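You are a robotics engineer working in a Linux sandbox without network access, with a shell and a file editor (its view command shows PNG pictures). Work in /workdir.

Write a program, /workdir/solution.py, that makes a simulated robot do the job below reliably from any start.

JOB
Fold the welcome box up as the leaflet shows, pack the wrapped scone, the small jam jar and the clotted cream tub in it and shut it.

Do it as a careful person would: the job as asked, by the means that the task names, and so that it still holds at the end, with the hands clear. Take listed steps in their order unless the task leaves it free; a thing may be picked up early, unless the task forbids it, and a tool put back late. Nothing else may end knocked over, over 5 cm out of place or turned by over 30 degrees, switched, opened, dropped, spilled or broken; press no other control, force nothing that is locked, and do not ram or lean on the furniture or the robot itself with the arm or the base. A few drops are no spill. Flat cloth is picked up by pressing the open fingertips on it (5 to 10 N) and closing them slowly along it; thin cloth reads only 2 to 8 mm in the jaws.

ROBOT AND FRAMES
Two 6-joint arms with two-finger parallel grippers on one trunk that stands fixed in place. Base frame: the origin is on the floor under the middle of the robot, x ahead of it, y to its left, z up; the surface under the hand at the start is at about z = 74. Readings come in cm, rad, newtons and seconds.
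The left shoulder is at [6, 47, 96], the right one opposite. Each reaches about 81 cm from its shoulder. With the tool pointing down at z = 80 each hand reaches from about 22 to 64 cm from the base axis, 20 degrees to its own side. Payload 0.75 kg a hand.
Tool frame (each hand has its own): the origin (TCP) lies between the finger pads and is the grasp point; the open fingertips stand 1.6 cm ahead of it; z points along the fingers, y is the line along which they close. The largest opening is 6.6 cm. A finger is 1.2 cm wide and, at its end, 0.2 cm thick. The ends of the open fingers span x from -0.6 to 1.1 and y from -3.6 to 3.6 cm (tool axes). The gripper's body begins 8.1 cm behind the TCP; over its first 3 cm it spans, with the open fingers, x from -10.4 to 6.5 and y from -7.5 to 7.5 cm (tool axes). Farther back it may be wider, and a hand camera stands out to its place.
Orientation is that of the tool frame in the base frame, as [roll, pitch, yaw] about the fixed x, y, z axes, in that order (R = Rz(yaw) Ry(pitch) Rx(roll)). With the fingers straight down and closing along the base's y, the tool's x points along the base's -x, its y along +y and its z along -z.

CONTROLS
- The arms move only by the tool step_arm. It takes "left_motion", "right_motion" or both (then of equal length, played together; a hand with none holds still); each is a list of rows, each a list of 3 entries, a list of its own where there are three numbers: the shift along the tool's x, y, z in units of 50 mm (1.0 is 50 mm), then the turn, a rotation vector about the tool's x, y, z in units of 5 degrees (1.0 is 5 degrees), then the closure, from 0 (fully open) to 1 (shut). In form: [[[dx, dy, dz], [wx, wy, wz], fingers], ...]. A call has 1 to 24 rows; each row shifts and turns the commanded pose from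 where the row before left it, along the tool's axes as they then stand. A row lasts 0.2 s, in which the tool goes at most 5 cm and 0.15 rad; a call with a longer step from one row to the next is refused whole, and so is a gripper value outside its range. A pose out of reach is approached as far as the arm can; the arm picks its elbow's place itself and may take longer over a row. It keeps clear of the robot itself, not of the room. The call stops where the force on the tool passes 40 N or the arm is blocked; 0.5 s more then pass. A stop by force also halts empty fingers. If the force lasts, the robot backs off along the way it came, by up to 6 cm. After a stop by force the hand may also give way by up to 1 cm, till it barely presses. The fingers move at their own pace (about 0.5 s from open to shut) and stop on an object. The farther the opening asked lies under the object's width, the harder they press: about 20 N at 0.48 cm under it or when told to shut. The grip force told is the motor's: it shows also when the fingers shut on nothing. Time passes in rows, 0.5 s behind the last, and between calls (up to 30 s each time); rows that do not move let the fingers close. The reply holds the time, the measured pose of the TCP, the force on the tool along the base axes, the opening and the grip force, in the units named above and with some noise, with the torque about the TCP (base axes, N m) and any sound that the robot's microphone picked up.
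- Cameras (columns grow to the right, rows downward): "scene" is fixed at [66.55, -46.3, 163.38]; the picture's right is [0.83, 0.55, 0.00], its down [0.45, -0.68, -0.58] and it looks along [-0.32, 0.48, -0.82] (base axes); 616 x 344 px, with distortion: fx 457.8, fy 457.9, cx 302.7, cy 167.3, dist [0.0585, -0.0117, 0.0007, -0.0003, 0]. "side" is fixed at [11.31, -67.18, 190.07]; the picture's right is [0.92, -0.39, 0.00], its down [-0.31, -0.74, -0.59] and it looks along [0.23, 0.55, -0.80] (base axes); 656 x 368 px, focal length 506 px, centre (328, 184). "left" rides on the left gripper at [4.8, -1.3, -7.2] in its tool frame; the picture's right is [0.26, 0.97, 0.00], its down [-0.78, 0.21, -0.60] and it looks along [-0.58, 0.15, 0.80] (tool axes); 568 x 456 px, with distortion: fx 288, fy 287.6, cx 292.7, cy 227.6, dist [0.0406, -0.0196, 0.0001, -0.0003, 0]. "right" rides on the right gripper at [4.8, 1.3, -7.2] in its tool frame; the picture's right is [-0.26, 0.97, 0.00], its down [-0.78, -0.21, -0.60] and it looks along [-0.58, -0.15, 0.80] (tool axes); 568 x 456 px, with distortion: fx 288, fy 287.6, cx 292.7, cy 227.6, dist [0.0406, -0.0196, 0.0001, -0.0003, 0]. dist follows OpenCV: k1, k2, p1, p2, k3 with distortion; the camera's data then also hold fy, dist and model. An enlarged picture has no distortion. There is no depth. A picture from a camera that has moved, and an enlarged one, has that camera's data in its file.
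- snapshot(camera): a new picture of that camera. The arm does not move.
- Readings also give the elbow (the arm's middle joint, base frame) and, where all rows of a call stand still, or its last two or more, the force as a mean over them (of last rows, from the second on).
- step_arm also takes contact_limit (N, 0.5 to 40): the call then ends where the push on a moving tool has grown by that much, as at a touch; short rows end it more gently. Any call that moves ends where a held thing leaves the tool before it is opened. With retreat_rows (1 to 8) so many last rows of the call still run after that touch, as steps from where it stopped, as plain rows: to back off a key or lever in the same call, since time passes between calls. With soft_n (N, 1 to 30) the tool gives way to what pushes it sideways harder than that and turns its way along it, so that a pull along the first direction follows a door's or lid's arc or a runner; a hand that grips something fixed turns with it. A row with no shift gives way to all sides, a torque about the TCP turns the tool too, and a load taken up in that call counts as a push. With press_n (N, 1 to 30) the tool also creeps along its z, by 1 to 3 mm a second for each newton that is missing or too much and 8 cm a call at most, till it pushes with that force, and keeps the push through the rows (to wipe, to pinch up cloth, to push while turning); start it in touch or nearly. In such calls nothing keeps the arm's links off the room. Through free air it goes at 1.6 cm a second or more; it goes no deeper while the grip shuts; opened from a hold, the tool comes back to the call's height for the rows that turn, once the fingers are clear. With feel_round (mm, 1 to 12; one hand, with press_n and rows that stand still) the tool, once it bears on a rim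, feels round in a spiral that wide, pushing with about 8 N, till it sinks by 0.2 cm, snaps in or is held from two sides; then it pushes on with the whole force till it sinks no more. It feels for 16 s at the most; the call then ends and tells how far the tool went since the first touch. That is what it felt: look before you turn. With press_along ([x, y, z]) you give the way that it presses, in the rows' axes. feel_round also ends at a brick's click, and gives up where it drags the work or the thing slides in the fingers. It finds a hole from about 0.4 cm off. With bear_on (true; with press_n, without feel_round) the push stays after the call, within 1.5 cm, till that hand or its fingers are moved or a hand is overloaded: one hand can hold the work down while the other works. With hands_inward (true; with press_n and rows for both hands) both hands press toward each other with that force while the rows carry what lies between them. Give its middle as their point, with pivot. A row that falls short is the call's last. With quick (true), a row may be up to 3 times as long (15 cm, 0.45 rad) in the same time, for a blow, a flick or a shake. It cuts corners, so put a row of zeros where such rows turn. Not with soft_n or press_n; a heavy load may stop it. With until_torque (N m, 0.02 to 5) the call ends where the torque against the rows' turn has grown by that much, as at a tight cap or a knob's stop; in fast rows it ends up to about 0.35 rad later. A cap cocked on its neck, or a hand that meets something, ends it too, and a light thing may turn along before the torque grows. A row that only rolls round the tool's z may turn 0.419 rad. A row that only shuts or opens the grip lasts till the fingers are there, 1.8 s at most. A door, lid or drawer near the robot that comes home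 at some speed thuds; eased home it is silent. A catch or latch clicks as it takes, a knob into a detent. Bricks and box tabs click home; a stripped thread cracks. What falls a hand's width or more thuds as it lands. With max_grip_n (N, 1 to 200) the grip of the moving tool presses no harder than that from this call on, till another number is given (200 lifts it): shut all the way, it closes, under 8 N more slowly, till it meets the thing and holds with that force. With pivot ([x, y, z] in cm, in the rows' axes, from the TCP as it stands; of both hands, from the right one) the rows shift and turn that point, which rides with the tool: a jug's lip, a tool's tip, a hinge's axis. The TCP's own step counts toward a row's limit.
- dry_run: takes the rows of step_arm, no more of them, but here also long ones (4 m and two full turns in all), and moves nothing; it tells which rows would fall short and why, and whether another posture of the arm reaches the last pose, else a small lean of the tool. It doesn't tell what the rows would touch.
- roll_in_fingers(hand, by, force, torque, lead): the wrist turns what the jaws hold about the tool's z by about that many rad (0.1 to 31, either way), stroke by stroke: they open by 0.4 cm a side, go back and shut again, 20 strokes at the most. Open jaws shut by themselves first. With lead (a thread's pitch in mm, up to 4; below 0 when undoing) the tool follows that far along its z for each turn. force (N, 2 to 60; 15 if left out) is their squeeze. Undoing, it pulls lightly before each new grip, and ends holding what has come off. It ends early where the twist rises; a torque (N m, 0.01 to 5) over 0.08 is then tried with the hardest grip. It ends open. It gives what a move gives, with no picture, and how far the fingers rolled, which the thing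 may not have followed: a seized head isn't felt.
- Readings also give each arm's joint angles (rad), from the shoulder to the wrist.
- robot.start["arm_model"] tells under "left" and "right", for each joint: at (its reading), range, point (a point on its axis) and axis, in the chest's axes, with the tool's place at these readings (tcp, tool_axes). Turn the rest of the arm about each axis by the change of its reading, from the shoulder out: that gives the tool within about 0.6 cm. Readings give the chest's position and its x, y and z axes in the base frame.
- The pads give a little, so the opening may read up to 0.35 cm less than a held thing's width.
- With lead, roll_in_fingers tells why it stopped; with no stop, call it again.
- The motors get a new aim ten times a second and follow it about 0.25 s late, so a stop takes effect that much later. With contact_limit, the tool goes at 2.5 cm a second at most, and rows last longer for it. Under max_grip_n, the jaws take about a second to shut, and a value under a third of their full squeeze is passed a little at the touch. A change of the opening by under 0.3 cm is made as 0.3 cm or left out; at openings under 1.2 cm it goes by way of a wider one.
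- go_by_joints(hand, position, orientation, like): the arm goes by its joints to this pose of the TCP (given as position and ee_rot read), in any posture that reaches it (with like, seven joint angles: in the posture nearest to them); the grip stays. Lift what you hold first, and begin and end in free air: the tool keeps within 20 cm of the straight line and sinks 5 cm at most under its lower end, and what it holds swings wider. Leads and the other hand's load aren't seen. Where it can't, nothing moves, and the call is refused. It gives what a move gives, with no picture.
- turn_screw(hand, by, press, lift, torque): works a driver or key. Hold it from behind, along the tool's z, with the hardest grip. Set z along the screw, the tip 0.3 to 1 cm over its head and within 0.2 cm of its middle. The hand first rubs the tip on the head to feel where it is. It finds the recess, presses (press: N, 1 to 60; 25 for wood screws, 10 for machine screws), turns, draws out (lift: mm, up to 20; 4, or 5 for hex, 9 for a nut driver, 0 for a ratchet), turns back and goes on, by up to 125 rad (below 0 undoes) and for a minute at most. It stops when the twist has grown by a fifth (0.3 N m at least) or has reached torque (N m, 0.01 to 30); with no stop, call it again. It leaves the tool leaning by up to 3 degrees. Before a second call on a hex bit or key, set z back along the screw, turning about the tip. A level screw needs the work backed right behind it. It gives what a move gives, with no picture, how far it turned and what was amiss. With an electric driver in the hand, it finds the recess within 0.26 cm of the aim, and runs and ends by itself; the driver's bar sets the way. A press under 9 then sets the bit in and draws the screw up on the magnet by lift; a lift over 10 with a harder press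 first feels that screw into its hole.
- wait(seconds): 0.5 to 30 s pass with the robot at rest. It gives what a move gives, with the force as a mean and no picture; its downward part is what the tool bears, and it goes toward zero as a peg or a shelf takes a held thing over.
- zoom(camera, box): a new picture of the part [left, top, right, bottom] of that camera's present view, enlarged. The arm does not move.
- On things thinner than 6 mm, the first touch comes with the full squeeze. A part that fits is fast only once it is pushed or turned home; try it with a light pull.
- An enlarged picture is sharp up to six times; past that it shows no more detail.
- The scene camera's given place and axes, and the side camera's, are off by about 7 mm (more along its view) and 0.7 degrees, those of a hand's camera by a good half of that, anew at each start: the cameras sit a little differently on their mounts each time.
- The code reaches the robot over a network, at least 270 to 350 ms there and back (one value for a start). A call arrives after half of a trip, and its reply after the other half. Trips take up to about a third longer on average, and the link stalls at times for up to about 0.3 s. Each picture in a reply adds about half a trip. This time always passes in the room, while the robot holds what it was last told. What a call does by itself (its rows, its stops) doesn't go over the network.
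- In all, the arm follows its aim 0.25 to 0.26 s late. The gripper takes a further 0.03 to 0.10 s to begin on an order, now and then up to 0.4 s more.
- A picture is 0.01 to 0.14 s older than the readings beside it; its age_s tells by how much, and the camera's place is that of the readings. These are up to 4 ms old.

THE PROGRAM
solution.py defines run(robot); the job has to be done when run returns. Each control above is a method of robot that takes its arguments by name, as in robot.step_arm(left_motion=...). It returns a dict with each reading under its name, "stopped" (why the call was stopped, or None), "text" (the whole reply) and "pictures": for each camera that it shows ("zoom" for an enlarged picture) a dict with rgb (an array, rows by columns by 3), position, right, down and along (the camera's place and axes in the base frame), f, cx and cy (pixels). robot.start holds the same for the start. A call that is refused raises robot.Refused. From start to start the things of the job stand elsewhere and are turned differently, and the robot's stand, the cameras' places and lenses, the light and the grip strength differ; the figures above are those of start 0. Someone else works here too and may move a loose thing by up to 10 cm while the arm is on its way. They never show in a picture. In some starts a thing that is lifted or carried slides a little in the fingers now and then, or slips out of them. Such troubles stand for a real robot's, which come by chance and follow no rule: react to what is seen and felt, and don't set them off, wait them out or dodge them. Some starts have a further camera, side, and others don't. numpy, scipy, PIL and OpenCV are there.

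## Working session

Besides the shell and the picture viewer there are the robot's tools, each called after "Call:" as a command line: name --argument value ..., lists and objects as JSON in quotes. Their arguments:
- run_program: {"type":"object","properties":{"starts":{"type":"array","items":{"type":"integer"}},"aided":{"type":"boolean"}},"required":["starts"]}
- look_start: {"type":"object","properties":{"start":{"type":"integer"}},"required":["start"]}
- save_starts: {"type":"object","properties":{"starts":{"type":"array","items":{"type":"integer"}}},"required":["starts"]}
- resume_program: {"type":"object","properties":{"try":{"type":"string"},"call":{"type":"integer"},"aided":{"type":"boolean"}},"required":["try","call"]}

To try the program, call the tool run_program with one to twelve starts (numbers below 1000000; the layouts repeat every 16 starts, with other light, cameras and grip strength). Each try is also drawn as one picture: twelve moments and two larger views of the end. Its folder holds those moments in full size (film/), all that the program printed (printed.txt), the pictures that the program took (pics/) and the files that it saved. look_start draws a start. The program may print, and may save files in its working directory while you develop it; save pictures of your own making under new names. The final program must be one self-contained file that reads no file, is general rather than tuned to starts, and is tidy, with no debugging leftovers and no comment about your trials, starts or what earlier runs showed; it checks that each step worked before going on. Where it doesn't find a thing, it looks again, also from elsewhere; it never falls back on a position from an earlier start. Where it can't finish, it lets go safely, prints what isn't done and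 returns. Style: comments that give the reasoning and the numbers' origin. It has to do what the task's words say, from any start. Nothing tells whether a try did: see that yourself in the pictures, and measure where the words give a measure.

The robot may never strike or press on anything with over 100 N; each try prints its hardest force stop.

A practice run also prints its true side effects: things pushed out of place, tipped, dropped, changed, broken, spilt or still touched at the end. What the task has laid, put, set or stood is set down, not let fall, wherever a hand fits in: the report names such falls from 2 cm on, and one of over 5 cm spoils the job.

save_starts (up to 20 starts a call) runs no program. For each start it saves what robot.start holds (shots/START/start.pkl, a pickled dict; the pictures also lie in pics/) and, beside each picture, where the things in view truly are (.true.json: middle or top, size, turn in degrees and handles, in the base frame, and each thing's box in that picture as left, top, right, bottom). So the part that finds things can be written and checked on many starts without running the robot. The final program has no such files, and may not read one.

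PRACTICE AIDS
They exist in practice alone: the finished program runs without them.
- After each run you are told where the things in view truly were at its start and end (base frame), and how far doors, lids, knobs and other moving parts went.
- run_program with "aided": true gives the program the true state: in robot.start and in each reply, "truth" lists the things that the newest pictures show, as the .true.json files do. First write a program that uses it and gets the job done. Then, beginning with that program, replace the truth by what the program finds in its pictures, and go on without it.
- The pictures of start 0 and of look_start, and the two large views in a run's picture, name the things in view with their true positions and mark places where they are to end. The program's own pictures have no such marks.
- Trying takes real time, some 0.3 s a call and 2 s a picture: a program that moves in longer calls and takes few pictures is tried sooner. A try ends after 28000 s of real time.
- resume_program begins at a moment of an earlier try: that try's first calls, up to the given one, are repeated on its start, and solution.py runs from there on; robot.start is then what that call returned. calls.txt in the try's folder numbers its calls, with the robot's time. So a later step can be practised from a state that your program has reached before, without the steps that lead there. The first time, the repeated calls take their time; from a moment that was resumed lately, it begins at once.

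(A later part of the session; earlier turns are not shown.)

```bash
cd /workdir; ls; wc -l src/*.py dev/*.py
```

```text
__pycache__
dev
pics
runs
shots
solution.py
src
start0
   103 src/p1_geom.py
   225 src/p2_arm.py
    91 src/p3_box.py
   246 src/p4_eyes.py
   475 src/p5_job.py
    52 dev/an_calib.py
    33 dev/an_calib2.py
    34 dev/an_fric.py
    15 dev/an_joint.py
    27 dev/an_lay.py
    24 dev/an_margin.py
    30 dev/an_out.py
    14 dev/an_outline.py
    35 dev/an_tips.py
    24 dev/an_tips2.py
    16 dev/an_top.py
    52 dev/arm0.py
    94 dev/arm1.py
    67 dev/body.py
    12 dev/build.py
    24 dev/cam.py
     5 dev/env.py
     8 dev/go.py
    44 dev/kin.py
   161 dev/lsim.py
    14 dev/mont.py
   113 dev/real.py
  2038 total
```

```bash
cd /workdir; cat src/p1_geom.py src/p2_arm.py
```

```text
import cv2
import numpy as np
from scipy import ndimage
from scipy.optimize import least_squares
from scipy.spatial.transform import Rotation

TABLE = 74.0
UP = np.array([0.0, 0.0, 1.0])


class Trouble(Exception):
    """A step did not work, and trying it again did not help."""


# ---------------------------------------------------------------- geometry

def unit(v):
    v = np.asarray(v, float)
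    return v / np.linalg.norm(v)


def cross(a, b):
    return np.array([a[1] * b[2] - a[2] * b[1], a[2] * b[0] - a[0] * b[2], a[0] * b[1] - a[1] * b[0]])


def about(axis, angle):
    """The rotation by angle (rad) about a unit axis."""
    x, y, z = axis
    c, s = np.cos(angle), np.sin(angle)
    k = 1 - c
    return np.array([[c + k * x * x, k * x * y - s * z, k * x * z + s * y],
                     [k * x * y + s * z, c + k * y * y, k * y * z - s * x],
                     [k * x * z - s * y, k * y * z + s * x, c + k * z * z]])


def from_vector(w):
    angle = np.linalg.norm(w)
    return about(np.asarray(w) / angle, angle) if angle > 1e-12 else np.eye(3)


def to_vector(R):
    return Rotation.from_matrix(R).as_rotvec()


def nearest_rotation(M):
    u, _, vt = np.linalg.svd(np.asarray(M, float))
    return u @ vt


def sind(a):
    return np.sin(np.radians(a))


def cosd(a):
    return np.cos(np.radians(a))


def tool_axes(heading, lean_x=0.0, lean_y=0.0):
    """Tool axes for fingers pointing down, with the big camera sticking out toward heading and
    the gripper's body leant toward +x and +y (all in degrees)."""
    return (about((0, 1, 0), np.radians(lean_x)) @ about((1, 0, 0), -np.radians(lean_y))
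            @ about(UP, np.radians(heading)) @ np.diag([-1.0, 1.0, -1.0]))


class Chain:
    """One arm's kinematics. The third of the seven joints told is a dummy that never turns."""

    USED = [0, 1, 3, 4, 5, 6]

    def __init__(self, model, chest):
        self.q0 = np.array(model["at"])[self.USED]
        self.limits = np.array(model["range"])[self.USED]
        self.points = np.array(model["point"])[self.USED] + chest
        self.axes = np.array([unit(model["axis"][j]) for j in self.USED])
        self.p0 = np.array(model["tcp"]) + chest
        self.R0 = nearest_rotation(np.array(model["tool_axes"]).T)

    def links(self, q):
        """The tool's place and axes, and each joint's point and axis."""
        R, t = np.eye(3), np.zeros(3)
        points, axes = np.empty((6, 3)), np.empty((6, 3))
        for j in range(6):
            points[j], axes[j] = R @ self.points[j] + t, R @ self.axes[j]
            R = R @ about(self.axes[j], q[j] - self.q0[j])
            t = points[j] - R @ self.points[j]
        return R @ self.p0 + t, R @ self.R0, points, axes

    def pose(self, q):
        return self.links(q)[:2]

    def solve(self, p, R, q):
        """Damped Newton steps from q; gives the joint angles and what is left of the error (cm)."""
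        q = np.array(q, float)
        for _ in range(60):
            at, axes_at, points, axes = self.links(q)
            # A radian counts as 20 cm, the length of the hand.
            error = np.r_[p - at, 20 * to_vector(R @ axes_at.T)]
            if np.linalg.norm(error) < 2e-3:
                break
            J = np.vstack([np.cross(axes, at - points).T, 20 * axes.T])
            step = np.linalg.solve(J.T @ J + 0.2 * np.eye(6), J.T @ error)
            q = np.clip(q + step * min(1, 0.4 / (np.abs(step).max() + 1e-9)), *self.limits.T)
        return q, np.linalg.norm(error)


# ---------------------------------------------------------------- arms

OPEN = 6.6
# The middle of the fingers' ends in the tool frame, and a fingertip's thickness.
TIP = np.array([0.3, 0.0, 1.65])
TIP_THICK = 0.18
# The joints' stiffness (N cm / rad), and the lag (rad) by which they trail their aim against friction.
STIFFNESS = np.array([15000.0, 20000.0, 35000.0, 4500.0, 12000.0, 1500.0])
FRICTION = np.array([0.0025, 0.017, 0.0077, 0.0025, 0.0033, 0.0025])


def told_pose(reply, name):
    """A tool's pose as the robot reads it."""
    return np.array(reply[name + "_position"]), Rotation.from_euler("xyz", reply[name + "_ee_rot"]).as_matrix()


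class Way:
    """A waypoint: the tool's pose, the opening (cm) and the force (N) to push with."""

    def __init__(self, p, R, width, push=(0, 0, 0), shut=False):
        self.p, self.R, self.width, self.shut = np.array(p, float), R, width, shut
        self.push = np.array(push, float)

    def moved(self, by):
        return Way(self.p + by, self.R, self.width, shut=self.shut)

    def back(self, by):
        return self.moved(-by * self.R[:, 2])


class Arm:
    """One arm: where it is wanted, and the aim that its soft joints need to get there."""

    def __init__(self, name, start):
        self.name = name
        self.side = 1 if name == "left" else -1
        self.chain = Chain(start["arm_model"][name], np.round(start["chest position"]))
        self.zero = np.zeros(6)           # true joint angles less their readings
        self.q = self.chain.q0.copy()     # the readings wanted
        self.read = self.q.copy()
        self.width, self.closure, self.push = OPEN, 0.0, np.zeros(3)
        # At the start the robot aims straight down, and the hand hangs about 0.5 cm under that aim.
        self.aim = (self.chain.p0 + 0.5 * UP, tool_axes(0))
        self.loaded = self.q.copy()
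        self.sense = np.zeros(6)          # the way each joint last went, -1 to 1
        self.trim = np.zeros(6)           # a measured correction of the aim
        self.command = self.q.copy()      # the joint angles aimed at
        p, R = told_pose(start, name)
        eye, camera = given_pose(start["pictures"][name])
        self.mount, self.mount_error = ((eye - p) @ R, R.T @ camera), np.zeros(6)
        self.checks = 1                   # how often the robot's own aim was checked against the readings

    def pose(self, q=None):
        return self.chain.pose((self.read if q is None else q) + self.zero)

    def camera(self, q=None):
        p, R = self.pose(q)
        return p + R @ (self.mount[0] + self.mount_error[:3]), R @ from_vector(self.mount_error[3:]) @ self.mount[1]

    def tip(self):
        p, R = self.pose()
        return p + R @ TIP

    def way(self):
        return Way(*self.pose(self.q), self.width, self.push, self.closure == 1 and self.width > 0)

    def solve(self, way, q):
        q, error = self.chain.solve(way.p, way.R, q + self.zero)
        return q - self.zero, error

    def posture(self, way):
        """Joint angles for a pose with the wrist bent the usual way, or None if out of reach."""
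        to = way.p - 20 * way.R[:, 2] - self.chain.points[1]
        waist = np.arctan2(-self.side * to[1], to[0])
        for roll in (0.0, 2.0, -2.0):
            seed = np.array([waist * np.sign(self.chain.q0[0]), 0.5, 1.2, 0.0, 1.3, roll])
            q, error = self.solve(way, seed)
            if error < 0.05 and q[4] > 0:
                return q
        return None

    def row(self, q, closure, push):
        """The step_arm row that brings the joints to q while the fingertips push with that force."""
        p, R, points, axes = self.chain.links(q)
        loaded = q + np.cross(axes, p + R @ TIP - points) @ push / STIFFNESS
        self.sense = np.clip(self.sense + (loaded - self.loaded) / 0.0005, -1, 1)
        # The motors make up for most of the arm's weight. What is left bends each joint in
        # proportion to the weight's lever (cm), which also adds to the shoulder's friction.
        hand = p - 14 * R[:, 2]
        lever = [cross(at - points[j], UP) @ axes[j]
                 for j, at in ((1, hand), (1, points[2]), (2, hand), (5, hand - 9 * R[:, 0]))]
        sag = 1e-3 * np.array([0, 0.24 * lever[0] + 0.2 * lever[1], 0.12 * lever[2], 0, 0, 0.4 * lever[3]])
        friction = FRICTION + np.array([0, 3e-4 * (abs(lever[0]) - 40), 0, 0, 0, 0])
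        self.command = loaded + sag + self.sense * friction + self.trim
        p, R = self.chain.pose(self.command)
        p0, R0 = self.aim
        shift, turn = R0.T @ (p - p0), to_vector(R0.T @ R)
        shift *= min(1, 4.95 / (np.linalg.norm(shift) + 1e-9))
        turn *= min(1, 0.148 / (np.linalg.norm(turn) + 1e-9))
        self.aim = (p0 + R0 @ shift, R0 @ from_vector(turn))
        self.q, self.loaded, self.closure, self.push = q, loaded, closure, push
        return [(shift / 5).tolist(), np.degrees(turn / 5).tolist(), float(np.clip(closure, 0, 1))]

    def line(self, ways, speed=3.5):
        """Steps (q, closure, push) along straight lines through the waypoints; speed in cm a row."""
        steps, q, last, closure = [], self.q, self.way(), self.closure
        for way in ways:
            turn = to_vector(last.R.T @ way.R)
            goal = 1.0 if way.shut else 1 - way.width / OPEN
            count = int(np.ceil(max(np.linalg.norm(way.p - last.p) / speed,
                                    np.linalg.norm(turn) / min(0.12, 0.04 + 0.05 * speed),
                                    np.linalg.norm(way.push - last.push) / 4, abs(goal - closure) / 0.35, 1e-3)))
            for f in np.arange(1, count + 1) / count:
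                q, error = self.solve(Way(last.p + f * (way.p - last.p), last.R @ from_vector(f * turn), 0), q)
                if error > 0.15:
                    raise Trouble(f"the {self.name} hand cannot reach {np.round(way.p).tolist()}")
                steps.append((q, closure + f * (goal - closure), last.push + f * (way.push - last.push)))
            last, closure = way, goal
        self.width = last.width
        return steps

    def swing(self, way):
        """Steps to a waypoint with all joints turning evenly, for long moves through free air."""
        q = self.posture(way)
        if q is None:
            raise Trouble(f"the {self.name} hand cannot reach {np.round(way.p).tolist()}")
        poses = [self.chain.pose(self.q + f * (q - self.q)) for f in np.linspace(0, 1, 9)]
        count = int(np.ceil(8 * max(max(np.linalg.norm(b[0] - a[0]) / 4.0,
                                        np.linalg.norm(to_vector(a[1].T @ b[1])) / 0.135)
                                    for a, b in zip(poses, poses[1:])) + 1e-3))
        goal = 1.0 if way.shut else 1 - way.width / OPEN
        self.width = way.width
        return [(self.q + f * (q - self.q), self.closure + f * (goal - self.closure), np.zeros(3))
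                for f in np.arange(1, count + 1) / count]


class Stopped(Exception):
    """The robot ended a move early."""


class Rig:
    """Both arms."""

    heard = ""

    def __init__(self, robot):
        self.robot, self.reply = robot, robot.start
        self.left, self.right = Arm("left", robot.start), Arm("right", robot.start)
        self.arms = (self.left, self.right)

    def took(self, reply):
        self.reply = reply
        self.heard += str(reply.get("heard", ""))
        for arm in self.arms:
            # The angles are told to 0.001 rad, 0.05 cm at the hand; the hand's place is told more finely.
            q = np.array(reply[arm.name + "_joint angles"])[Chain.USED]
            p, _, points, axes = arm.chain.links(q)
            J = np.cross(axes, p - points).T
            arm.read = q + J.T @ np.linalg.solve(J @ J.T + 400 * np.eye(3), told_pose(self.reply, arm.name)[0] - p)
        return reply

    def opening(self, arm):
        return self.reply[arm.name + "_width"]

    def force(self, arm):
        return np.array(self.reply[arm.name + "_wrist_force"])

    def restart(self, arm):
        """After a move that ended early, the robot aims at about where the hand is."""
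        arm.aim, arm.q, arm.loaded = told_pose(self.reply, arm.name), arm.read.copy(), arm.read.copy()
        arm.push, arm.sense, arm.checks = np.zeros(3), np.zeros(6), 0

    def play(self, paths, **options):
        """Plays {arm: steps} together; the shorter path waits at its end."""
        count = max(map(len, paths.values()))
        for first in range(0, count, 24):
            rows = {arm.name + "_motion": [arm.row(*steps[min(k, len(steps) - 1)])
                                           for k in range(first, min(count, first + 24))]
                    for arm, steps in paths.items()}
            reply = self.took(self.robot.step_arm(**rows, **options))
            short = [key for key in reply if "out of reach" in key]
            if reply["stopped"]:
                for arm in self.arms:
                    self.restart(arm)
                raise Stopped(reply["stopped"])
            if short:
                for arm in paths:
                    self.restart(arm)
                raise Stopped(f"{short[0]}: {reply[short[0]]}")

    def move(self, arm, *ways, speed=3.5, **options):
        self.play({arm: arm.line(ways, speed)}, **options)

    def swing(self, goals):
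        for arm in goals:
            arm.trim[:] = 0
        self.play({arm: arm.swing(way) for arm, way in goals.items()})
        for arm in goals:
            # Rows only tell changes. In free air, the readings show what the robot aims at.
            arm.checks = min(arm.checks + 1, 4)
            (p0, R0), (p, R) = arm.aim, arm.chain.pose(arm.command + arm.read - arm.q)
            arm.aim = (p0 + (p - p0) / arm.checks, R0 @ from_vector(to_vector(R0.T @ R) / arm.checks))

    def picture(self, camera):
        """A new picture from an arm's camera, or from the one of that name."""
        name = getattr(camera, "name", camera)
        data = self.took(self.robot.snapshot(camera=name))["pictures"][name]
        return Picture(data, None if camera is name else camera.camera())

    def rest(self, seconds):
        self.took(self.robot.wait(seconds=seconds))

    def settle(self, arm, tolerance=0.15):
        """In free air: corrects the aim by what the readings show."""
        if np.linalg.norm(arm.pose(arm.q)[0] - arm.pose()[0]) > tolerance:
            arm.trim += np.clip(arm.q - arm.read, -0.02, 0.02)
            self.play({arm: [(arm.q, arm.closure, arm.push)]})

    def squeeze(self, arm, newtons):
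        """Shuts the fingers on something with this force and gives their opening."""
        self.play({arm: [(arm.q, 1.0, arm.push)] * 6}, max_grip_n=newtons)
        arm.width = self.opening(arm)
        return arm.width
```

```bash
cd /workdir; cat src/p3_box.py src/p4_eyes.py
```

```text
# ---------------------------------------------------------------- the box

# The box's frame stands on the table under the middle of its base: x across the box, away from
# the robot, y toward the lid. Outlines are those of the flat blank, in cm.
BOARD = 0.3
AXIS_Z = 0.14
SIDE_X, WALL_Y, EAR_Y, WING_X = 8.65, 8.17, 7.82, 8.19
TOP_Y, INNER_Y, END_Y, LID_Y, FLAP_Y = 13.47, 14.14, 19.12, 13.47, 28.8
SIDE_HEIGHT, WALL_HEIGHT, WING_WIDTH, FLAP_WIDTH = 5.13, 5.3, 4.38, 4.3


def mirrored(half):
    return half + [(-x, y) for x, y in half[::-1]]


def make_panels():
    """name: (parent, outline, a point of the crease, the direction from the crease into the panel)"""
    panels = {
        "base": (None, mirrored([(SIDE_X, -WALL_Y), (SIDE_X, WALL_Y)]), None, None),
        "front": ("base", mirrored([(8.66, -TOP_Y), (8.66, -WALL_Y)]), (0, -WALL_Y), (0, -1)),
        "top": ("front", mirrored([(8.28, -INNER_Y), (8.28, -TOP_Y)]), (0, -TOP_Y), (0, -1)),
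        "inner": ("top", mirrored([(7.95, -END_Y), (8.25, -INNER_Y)]), (0, -INNER_Y), (0, -1)),
        "back": ("base", mirrored([(8.55, WALL_Y), (8.55, LID_Y)]), (0, WALL_Y), (0, 1)),
        "lid": ("back", mirrored([(WING_X, LID_Y), (WING_X, FLAP_Y)]), (0, LID_Y), (0, 1)),
        "flap": ("lid", mirrored([(7.68, FLAP_Y), (6.5, 33.1)]), (0, FLAP_Y), (0, 1)),
    }
    wing = [(WING_X, 14.0), (8.95, 14.2), (9.86, 14.77), (10.79, 15.78), (11.69, 17.17), (12.56, 18.9),
            (12.56, 26.25), (WING_X, 27.95)]
    side = [(SIDE_X, -EAR_Y), (13.78, -EAR_Y), (13.78, EAR_Y), (SIDE_X, EAR_Y)]
    ear = [(8.9, EAR_Y), (13.59, EAR_Y), (13.59, 11.71), (12.56, 13.73), (8.9, 13.73)]
    for s, name in ((-1, "near"), (1, "far")):
        panels[name + " side"] = ("base", [(s * x, y) for x, y in side[::s]], (s * SIDE_X, 0), (s, 0))
        panels[name + " wing"] = ("lid", [(s * x, y) for x, y in wing[::s]], (s * WING_X, 0), (s, 0))
        for e, end in ((-1, "front"), (1, "back")):
            panels[f"{name} {end} ear"] = (name + " side", [(s * x, e * y) for x, y in ear[::s * e]],
                                           (0, e * EAR_Y), (0, e))
    return panels


PANELS = make_panels()
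NEAR_FAR = {-1: "near", 1: "far"}
FRONT_BACK = {-1: "front", 1: "back"}


class Box:
    """Where the box stands and how far each crease is folded (degrees)."""

    def __init__(self, x, y, yaw, folds=None):
        self.origin, self.yaw = np.array([x, y, TABLE]), yaw
        self.axes = about(UP, np.radians(yaw))
        self.folds = dict.fromkeys(PANELS, 0.0) | (folds or {})

    def but(self, **folds):
        return Box(*self.origin[:2], self.yaw, self.folds | folds)

    def point(self, at):
        return self.origin + np.asarray(at, float) @ self.axes.T

    def local(self, p):
        return (np.asarray(p, float) - self.origin) @ self.axes

    def placing(self, name):
        """(R, t) that carry the panel from the flat blank to its place in the box's frame."""
        parent, _, crease, out = PANELS[name]
        if parent is None:
            return np.eye(3), np.zeros(3)
        R, t = self.placing(parent)
        turn, pivot = about((out[1], -out[0], 0), np.radians(self.folds[name])), np.array([*crease, AXIS_Z])
        return R @ turn, t + R @ (pivot - turn @ pivot)

    def on(self, name, flat):
        """Points given on the flat blank, in the box's frame."""
        R, t = self.placing(name)
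        return np.asarray(flat, float) @ R.T + t

    def way(self, at, axes, width, finger=0, push=(0, 0, 0), shut=False):
        """A waypoint in the box's frame. At `at` is the middle of the fingertips or, with finger
        +1 or -1, the inner edge of the fingertip on that side of the tool's y."""
        R = self.axes @ axes
        p = self.point(at) - R @ (TIP + (0, finger * width / 2, 0))
        return Way(p, R, width, self.axes @ np.array(push, float), shut)

    def touch(self, at, normal, axes, width, finger=0, newtons=0.0):
        """A waypoint at which a corner of the fingertip, 1 cm wide, bears on a face."""
        return self.way(at + normal * 0.5 * abs(normal @ axes[:, 0]), axes, width, finger, -normal * newtons)

    def outside(self, name, flat):
        """A point of the face that lay on the table, and that face's normal."""
        return self.on(name, (*flat, 0)), -self.placing(name)[0] @ UP


# ---------------------------------------------------------------- pictures

class Picture:
    """A camera's picture, with the camera's place p and its axes R (right, down, along)."""

    def __init__(self, data, pose=None):
        self.p, self.R = pose or given_pose(data)
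        self.focal = np.array([data["f"], data.get("fy", data["f"])], float)
        self.centre = np.array([data["cx"], data["cy"]], float)
        self.dist = np.array(data.get("dist", np.zeros(5)), float)
        self.rgb = cv2.GaussianBlur(np.asarray(data["rgb"], np.float32), (0, 0), 0.6)
        self.kind = card_or_wood(self.rgb)

    def project(self, points):
        local = (np.asarray(points, float) - self.p) @ self.R
        x, y = np.moveaxis(local[..., :2] / np.maximum(local[..., 2:], 0.1), -1, 0)
        r2, (k1, k2, p1, p2, k3) = np.minimum(x * x + y * y, 2.5), self.dist
        k = 1 + r2 * (k1 + r2 * (k2 + r2 * k3))
        return np.stack([x * k + 2 * p1 * x * y + p2 * (r2 + 2 * x * x),
                         y * k + p1 * (r2 + 2 * y * y) + 2 * p2 * x * y], -1) * self.focal + self.centre

    def rays(self, pixels):
        plain = ((np.asarray(pixels, float) - self.centre) / self.focal).reshape(-1, 1, 2)
        plain = cv2.undistortPoints(plain, np.eye(3), self.dist).reshape(-1, 2)
        return np.c_[plain, np.ones(len(plain))] @ self.R.T

    def at_height(self, points, height=0.0):
        """Where the lines of sight through these points meet a level so far above the table."""
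        rays = np.asarray(points, float) - self.p
        return self.p + rays * (TABLE + height - self.p[2]) / np.minimum(rays[..., 2:], -0.1)

    def holds(self, pixels, margin=2):
        return np.all((pixels > margin) & (pixels < np.array(self.rgb.shape[1::-1]) - 1 - margin), -1)


def given_pose(data):
    return np.array(data["position"], float), nearest_rotation(np.array([data["right"], data["down"], data["along"]]).T)


def sample(image, pixels):
    """The image at a table of pixel positions; zero outside it."""
    pixels = np.clip(pixels, -10, 2000).astype(np.float32)
    return cv2.remap(image, pixels[..., 0], pixels[..., 1], cv2.INTER_LINEAR)


def card_or_wood(rgb):
    """+1 for card, -1 for the table's wood and 0 for what is neither, such as the dark robot.
    Card reflects about 0.9 times as much green as red and the wood about 0.7 times, in light and shade."""
    red, green, blue = np.moveaxis(rgb + 1, -1, 0)
    ratio = green / red
    card = np.clip((ratio - 0.80) / 0.04, 0, 1) * np.clip((green - 60) / 30, 0, 1) * (blue < green) * (ratio < 1.04)
    wood = np.clip((0.82 - ratio) / 0.04, 0, 1) * np.clip((red - 35) / 15, 0, 1)
    return (card - wood).astype(np.float32)


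# A map of the table: base x by base y, in cells of 0.4 cm.
CELL = 0.4
MAP = np.moveaxis(np.mgrid[5:85:CELL, -60:80:CELL, TABLE:TABLE + 1][..., 0], 0, -1)


def cells(points):
    """Column and row on the map."""
    return ((np.asarray(points)[..., :2] - MAP[0, 0, :2]) / CELL)[..., ::-1]


# ---------------------------------------------------------------- seeing the box

def edge_samples():
    """Points every 0.5 cm along the panels' outlines: panel, place on the blank, way out of the panel."""
    rows = []
    for index, (_, outline, _, _) in enumerate(PANELS.values()):
        corners = np.array(outline)
        for a, b in zip(corners, np.roll(corners, -1, 0)):
            length, out = np.linalg.norm(b - a), unit([b[1] - a[1], a[0] - b[0]])
            out *= np.sign(out @ (a - corners.mean(0)))
            rows += [(index, *(a + (b - a) * s / length), BOARD / 2, *out, 0) for s in np.arange(0.35, length - 0.3, 0.5)]
    rows = np.array(rows)
    return rows[:, 0].astype(int), rows[:, 1:4], rows[:, 4:]


EDGE_PANEL, EDGE_AT, EDGE_OUT = edge_samples()


def placings(box):
    """All panels' rotations and shifts from the flat blank to the base frame."""
    R, t = map(np.array, zip(*map(box.placing, PANELS)))
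    return box.axes @ R, box.point(t)


def panel_seen(placed, eye, rays):
    """The index of the panel that each ray meets first, or -1."""
    seen, depth = np.full(len(rays), -1), np.full(len(rays), np.inf)
    for index, (R, t, (_, outline, _, _)) in enumerate(zip(*placed, PANELS.values())):
        start, way, corners = (eye - t) @ R, rays @ R, np.array(outline)
        reach = (BOARD / 2 - start[2]) / np.where(np.abs(way[:, 2]) < 1e-6, 1e-6, way[:, 2])
        hit = (start[:2] + reach[:, None] * way[:, :2])[:, None] - corners
        sides = np.roll(corners, -1, 0) - corners
        turns = sides[:, 0] * hit[..., 1] - sides[:, 1] * hit[..., 0]
        first = (np.all(turns > 0, 1) | np.all(turns < 0, 1)) & (reach > 0) & (reach < depth)
        seen[first], depth[first] = index, reach[first]
    return seen


def search_box(picture, box, reach, turn):
    """Slides and turns the box's silhouette over the map, by so many cm and degrees at most.
    Gives the best place and the share of the silhouette and its surroundings that bears it out."""
    seen = sample(picture.kind, picture.project(MAP))
    best, margin = (-1, box), int(reach / CELL) + 1
    for yaw in box.yaw + np.arange(-turn, turn + 0.1, 2.0):
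        turned = Box(*box.origin[:2], yaw, box.folds)
        shape = np.zeros(MAP.shape[:2], np.uint8)
        for name, (_, outline, _, _) in PANELS.items():
            corners = picture.at_height(turned.point(turned.on(name, np.c_[outline, np.full(len(outline), BOARD)])))
            cv2.fillConvexPoly(shape, np.round(np.clip(cells(corners), -999, 999) * 16).astype(np.int32), 1, shift=4)
        # Only a band of 2 cm on either side of the outline tells where the box is.
        band = np.ones((11, 11), np.uint8)
        pattern = 2.0 * shape - cv2.erode(shape, band) - cv2.dilate(shape, band)
        x, y, w, h = cv2.boundingRect((pattern != 0).astype(np.uint8))
        around = np.pad(seen, margin)[y:y + h + 2 * margin, x:x + w + 2 * margin]
        scores = cv2.matchTemplate(around, pattern[y:y + h, x:x + w].astype(np.float32), cv2.TM_CCORR)
        _, score, _, at = cv2.minMaxLoc(scores / np.abs(pattern).sum())
        if score > best[0]:
            best = score, Box(*(box.origin[:2] + (np.array(at[::-1]) - margin) * CELL), yaw, box.folds)
    return best[::-1]


def silhouette(picture, box):
    """The points of the box's outline that stand against the table in this picture: their
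    panels, places and pixels, and the way out of the box in the picture."""
    placed = placings(box)
    R = placed[0][EDGE_PANEL]
    at = np.einsum("nij,nj->ni", R, EDGE_AT) + placed[1][EDGE_PANEL]
    out, face = np.einsum("nij,nj->ni", R, EDGE_OUT), R[:, :, 2]
    pixels = picture.project(at)
    along = picture.project(at + 0.05 * np.cross(face, out)) - pixels
    normal = along[:, ::-1] * (1, -1) / (np.linalg.norm(along, axis=1, keepdims=True) + 1e-9)
    normal *= np.sign(np.sum(normal * (picture.project(at + 0.05 * out) - pixels), 1, keepdims=True))
    keep = picture.holds(pixels, 8)
    for offset, expected in ((-2, EDGE_PANEL), (2, -1), (8, -1)):
        keep &= panel_seen(placed, picture.p, picture.rays(np.clip(pixels + offset * normal, 0, 700))) == expected
    # The board's cut edge is dim; what shows is the rim of the face that looks at the camera.
    at = at + face * BOARD / 2 * np.sign(np.sum(face * (picture.p - at), 1, keepdims=True))
    return EDGE_PANEL[keep], at[keep], picture.project(at[keep]), normal[keep]


def edge_offsets(picture, pixels, normal, reach):
    """How many pixels along each normal card gives way to wood, or NaN."""
    steps = np.arange(-reach - 4, reach + 4.1, 0.5)
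    line = pixels[:, None] + steps[:, None] * normal[:, None]
    green, kind = sample(picture.rgb, line)[..., 1], sample(picture.kind, line)
    drop = (green[:, 6:-10] - green[:, 10:-6]) * (kind[:, :-16] > 0.3) * (kind[:, 16:] < -0.3)
    rows, k = np.arange(len(line)), np.clip(drop.argmax(1), 1, drop.shape[1] - 2)
    before, peak, after = (green[rows, k + 6 + d] - green[rows, k + 10 + d] for d in (-1, 0, 1))
    fine = np.clip(0.5 * (before - after) / np.minimum(before - 2 * peak + after, -1e-3), -1, 1)
    return np.where(drop[rows, k] > 12, steps[k + 8] + 0.5 * fine, np.nan)


def pixel_rates(picture, at, normal):
    """How fast points move along their normals in the picture as they move along the base axes."""
    pixels = picture.project(at)
    return np.stack([np.sum((picture.project(at + 0.01 * axis) - pixels) * normal, 1) / 0.01 for axis in np.eye(3)], 1)


def locate_camera(picture, box):
    """Moves the picture's camera until the flat box fits. Gives the covariance of its shift and
    turn, or None if too little of the outline was found."""
    prior, moved = np.array([1.5] * 3 + [0.06] * 3 + [0.5]), np.zeros(7)
    for reach in (20, 12, 7, 4, 3, 3):
        _, at, pixels, normal = silhouette(picture, box)
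        if len(at) < 40:
            return None
        # The last unknown is how far blur and glare seem to widen the card, in pixels.
        error = edge_offsets(picture, pixels, normal, reach) - moved[6]
        found = ~np.isnan(error)
        rates = pixel_rates(picture, at, normal)
        J = np.c_[-rates, np.cross(rates, at - picture.p), np.ones(len(at))][found]
        step, information = robust_step(J, error[found], max(0.5, reach / 5), prior, moved)
        moved += step
        picture.p, picture.R = picture.p + step[:3], from_vector(step[3:6]) @ picture.R
    close = np.abs(error[found]) < 1
    return np.linalg.inv(information)[:6, :6] if close.sum() >= 40 and close.mean() > 0.8 else None


def robust_step(J, error, scale, prior, moved):
    """A least-squares step that discounts errors beyond the scale, and its information matrix."""
    step = np.zeros(len(prior))
    for _ in range(6):
        weights = 1 / (scale ** 2 + (error - J @ step) ** 2)
        information = J.T @ (weights[:, None] * J) + np.diag(prior ** -2.0)
        step = np.linalg.solve(information, J.T @ (weights * error) - moved / prior ** 2)
    return step, information


def calibrate(views, box):
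    """Fits the joints' offsets, the hand cameras' mounts and the flat box's place to views
    (arm, joint readings, camera pose seen from the box, covariance). Gives the box and each
    view's misfit in standard deviations."""
    arms = list(dict.fromkeys(view[0] for view in views))
    # The readings are some degrees off, the mounts some millimetres and tenths of a degree.
    prior = np.r_[[5.0, 5.0, 5.0], np.tile([0.02, 0.02, 0.02, 0.04, 0.04, 0.06] + [0.25] * 3 + [0.005] * 3, len(arms))]
    # From one pose to the next, the arm's play adds about 0.03 cm and 0.1 degrees.
    play = np.diag([0.03] * 3 + [0.0017] * 3) ** 2
    whiten = [np.linalg.inv(np.linalg.cholesky(view[3] + play)) for view in views]

    def misfits(x):
        placed = Box(*(np.r_[box.origin[:2], box.yaw] + x[:3]), box.folds)
        for arm, values in zip(arms, x[3:].reshape(-1, 12)):
            arm.zero, arm.mount_error = values[:6], values[6:]
        errors = []
        for (arm, q, (p, R), _), white in zip(views, whiten):
            at, axes = arm.camera(q)
            errors.append(white @ np.r_[placed.point(p) - at, to_vector(placed.axes @ R @ axes.T)])
        return placed, np.array(errors)

    x = least_squares(lambda x: np.r_[misfits(x)[1].ravel(), x / prior], np.zeros(len(prior)), x_scale=prior).x
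    placed, errors = misfits(x)
    return placed, np.sqrt(np.mean(errors ** 2, 1))


# The corners of the open fingers' bases, their rail, the wrist and both cameras, in the tool frame.
HULL = np.array([(x, y, z) for xs, half, zs in (((-0.2, 0.8), 3.5, (1.65,)), ((-2.5, 3.1), 7.5, (-7.5, -10)), ((-4, 4), 4, (-22,)),
                                               ((-11.5, -7), 2.3, (-9, -14)), ((6.3,), 2.3, (-6.5, -9)))
                 for x in xs for y in (-half, half) for z in zs])
# The hands keep between the robot's platform and the leaflet's stand.
NEAR_X, FAR_X = 19.0, 52.0


def viewpoint(arm, axes, points, clear):
    """Where the open hand, turned like this and so many cm over the table, sees these points best."""
    hull = HULL @ axes.T
    places = np.mgrid[24:48:2.0, -36:40:2.0, 0:15:3.0].reshape(3, -1).T + UP * (TABLE + clear - hull[:, 2].min())
    places = places[(places[:, 0] + hull[:, 0].min() > NEAR_X) & (places[:, 0] + hull[:, 0].max() < FAR_X)
                    & (np.linalg.norm(places - 20 * axes[:, 2] - arm.chain.points[1], axis=1) < 57)]
    eye, camera = arm.mount
    sight = (points - places[:, None]) @ axes - eye
    local, passing = sight @ camera, eye + sight * (TIP[2] - eye[2]) / np.maximum(sight[..., 2:], 0.1)
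    seen = ((np.abs(local[..., 0]) < 0.85 * local[..., 2]) & (np.abs(local[..., 1]) < 0.65 * local[..., 2])
            & ((passing[..., 0] > 1.8) | (np.abs(passing[..., 1]) < 2.6)))
    worth = np.sum(seen / np.sqrt(np.linalg.norm(sight, axis=2)), 1)
    for k in np.argsort(-worth)[:5]:
        way = Way(places[k], axes, OPEN)
        if seen[k].mean() > 0.2 and arm.posture(way) is not None:
            return way
    return None
```

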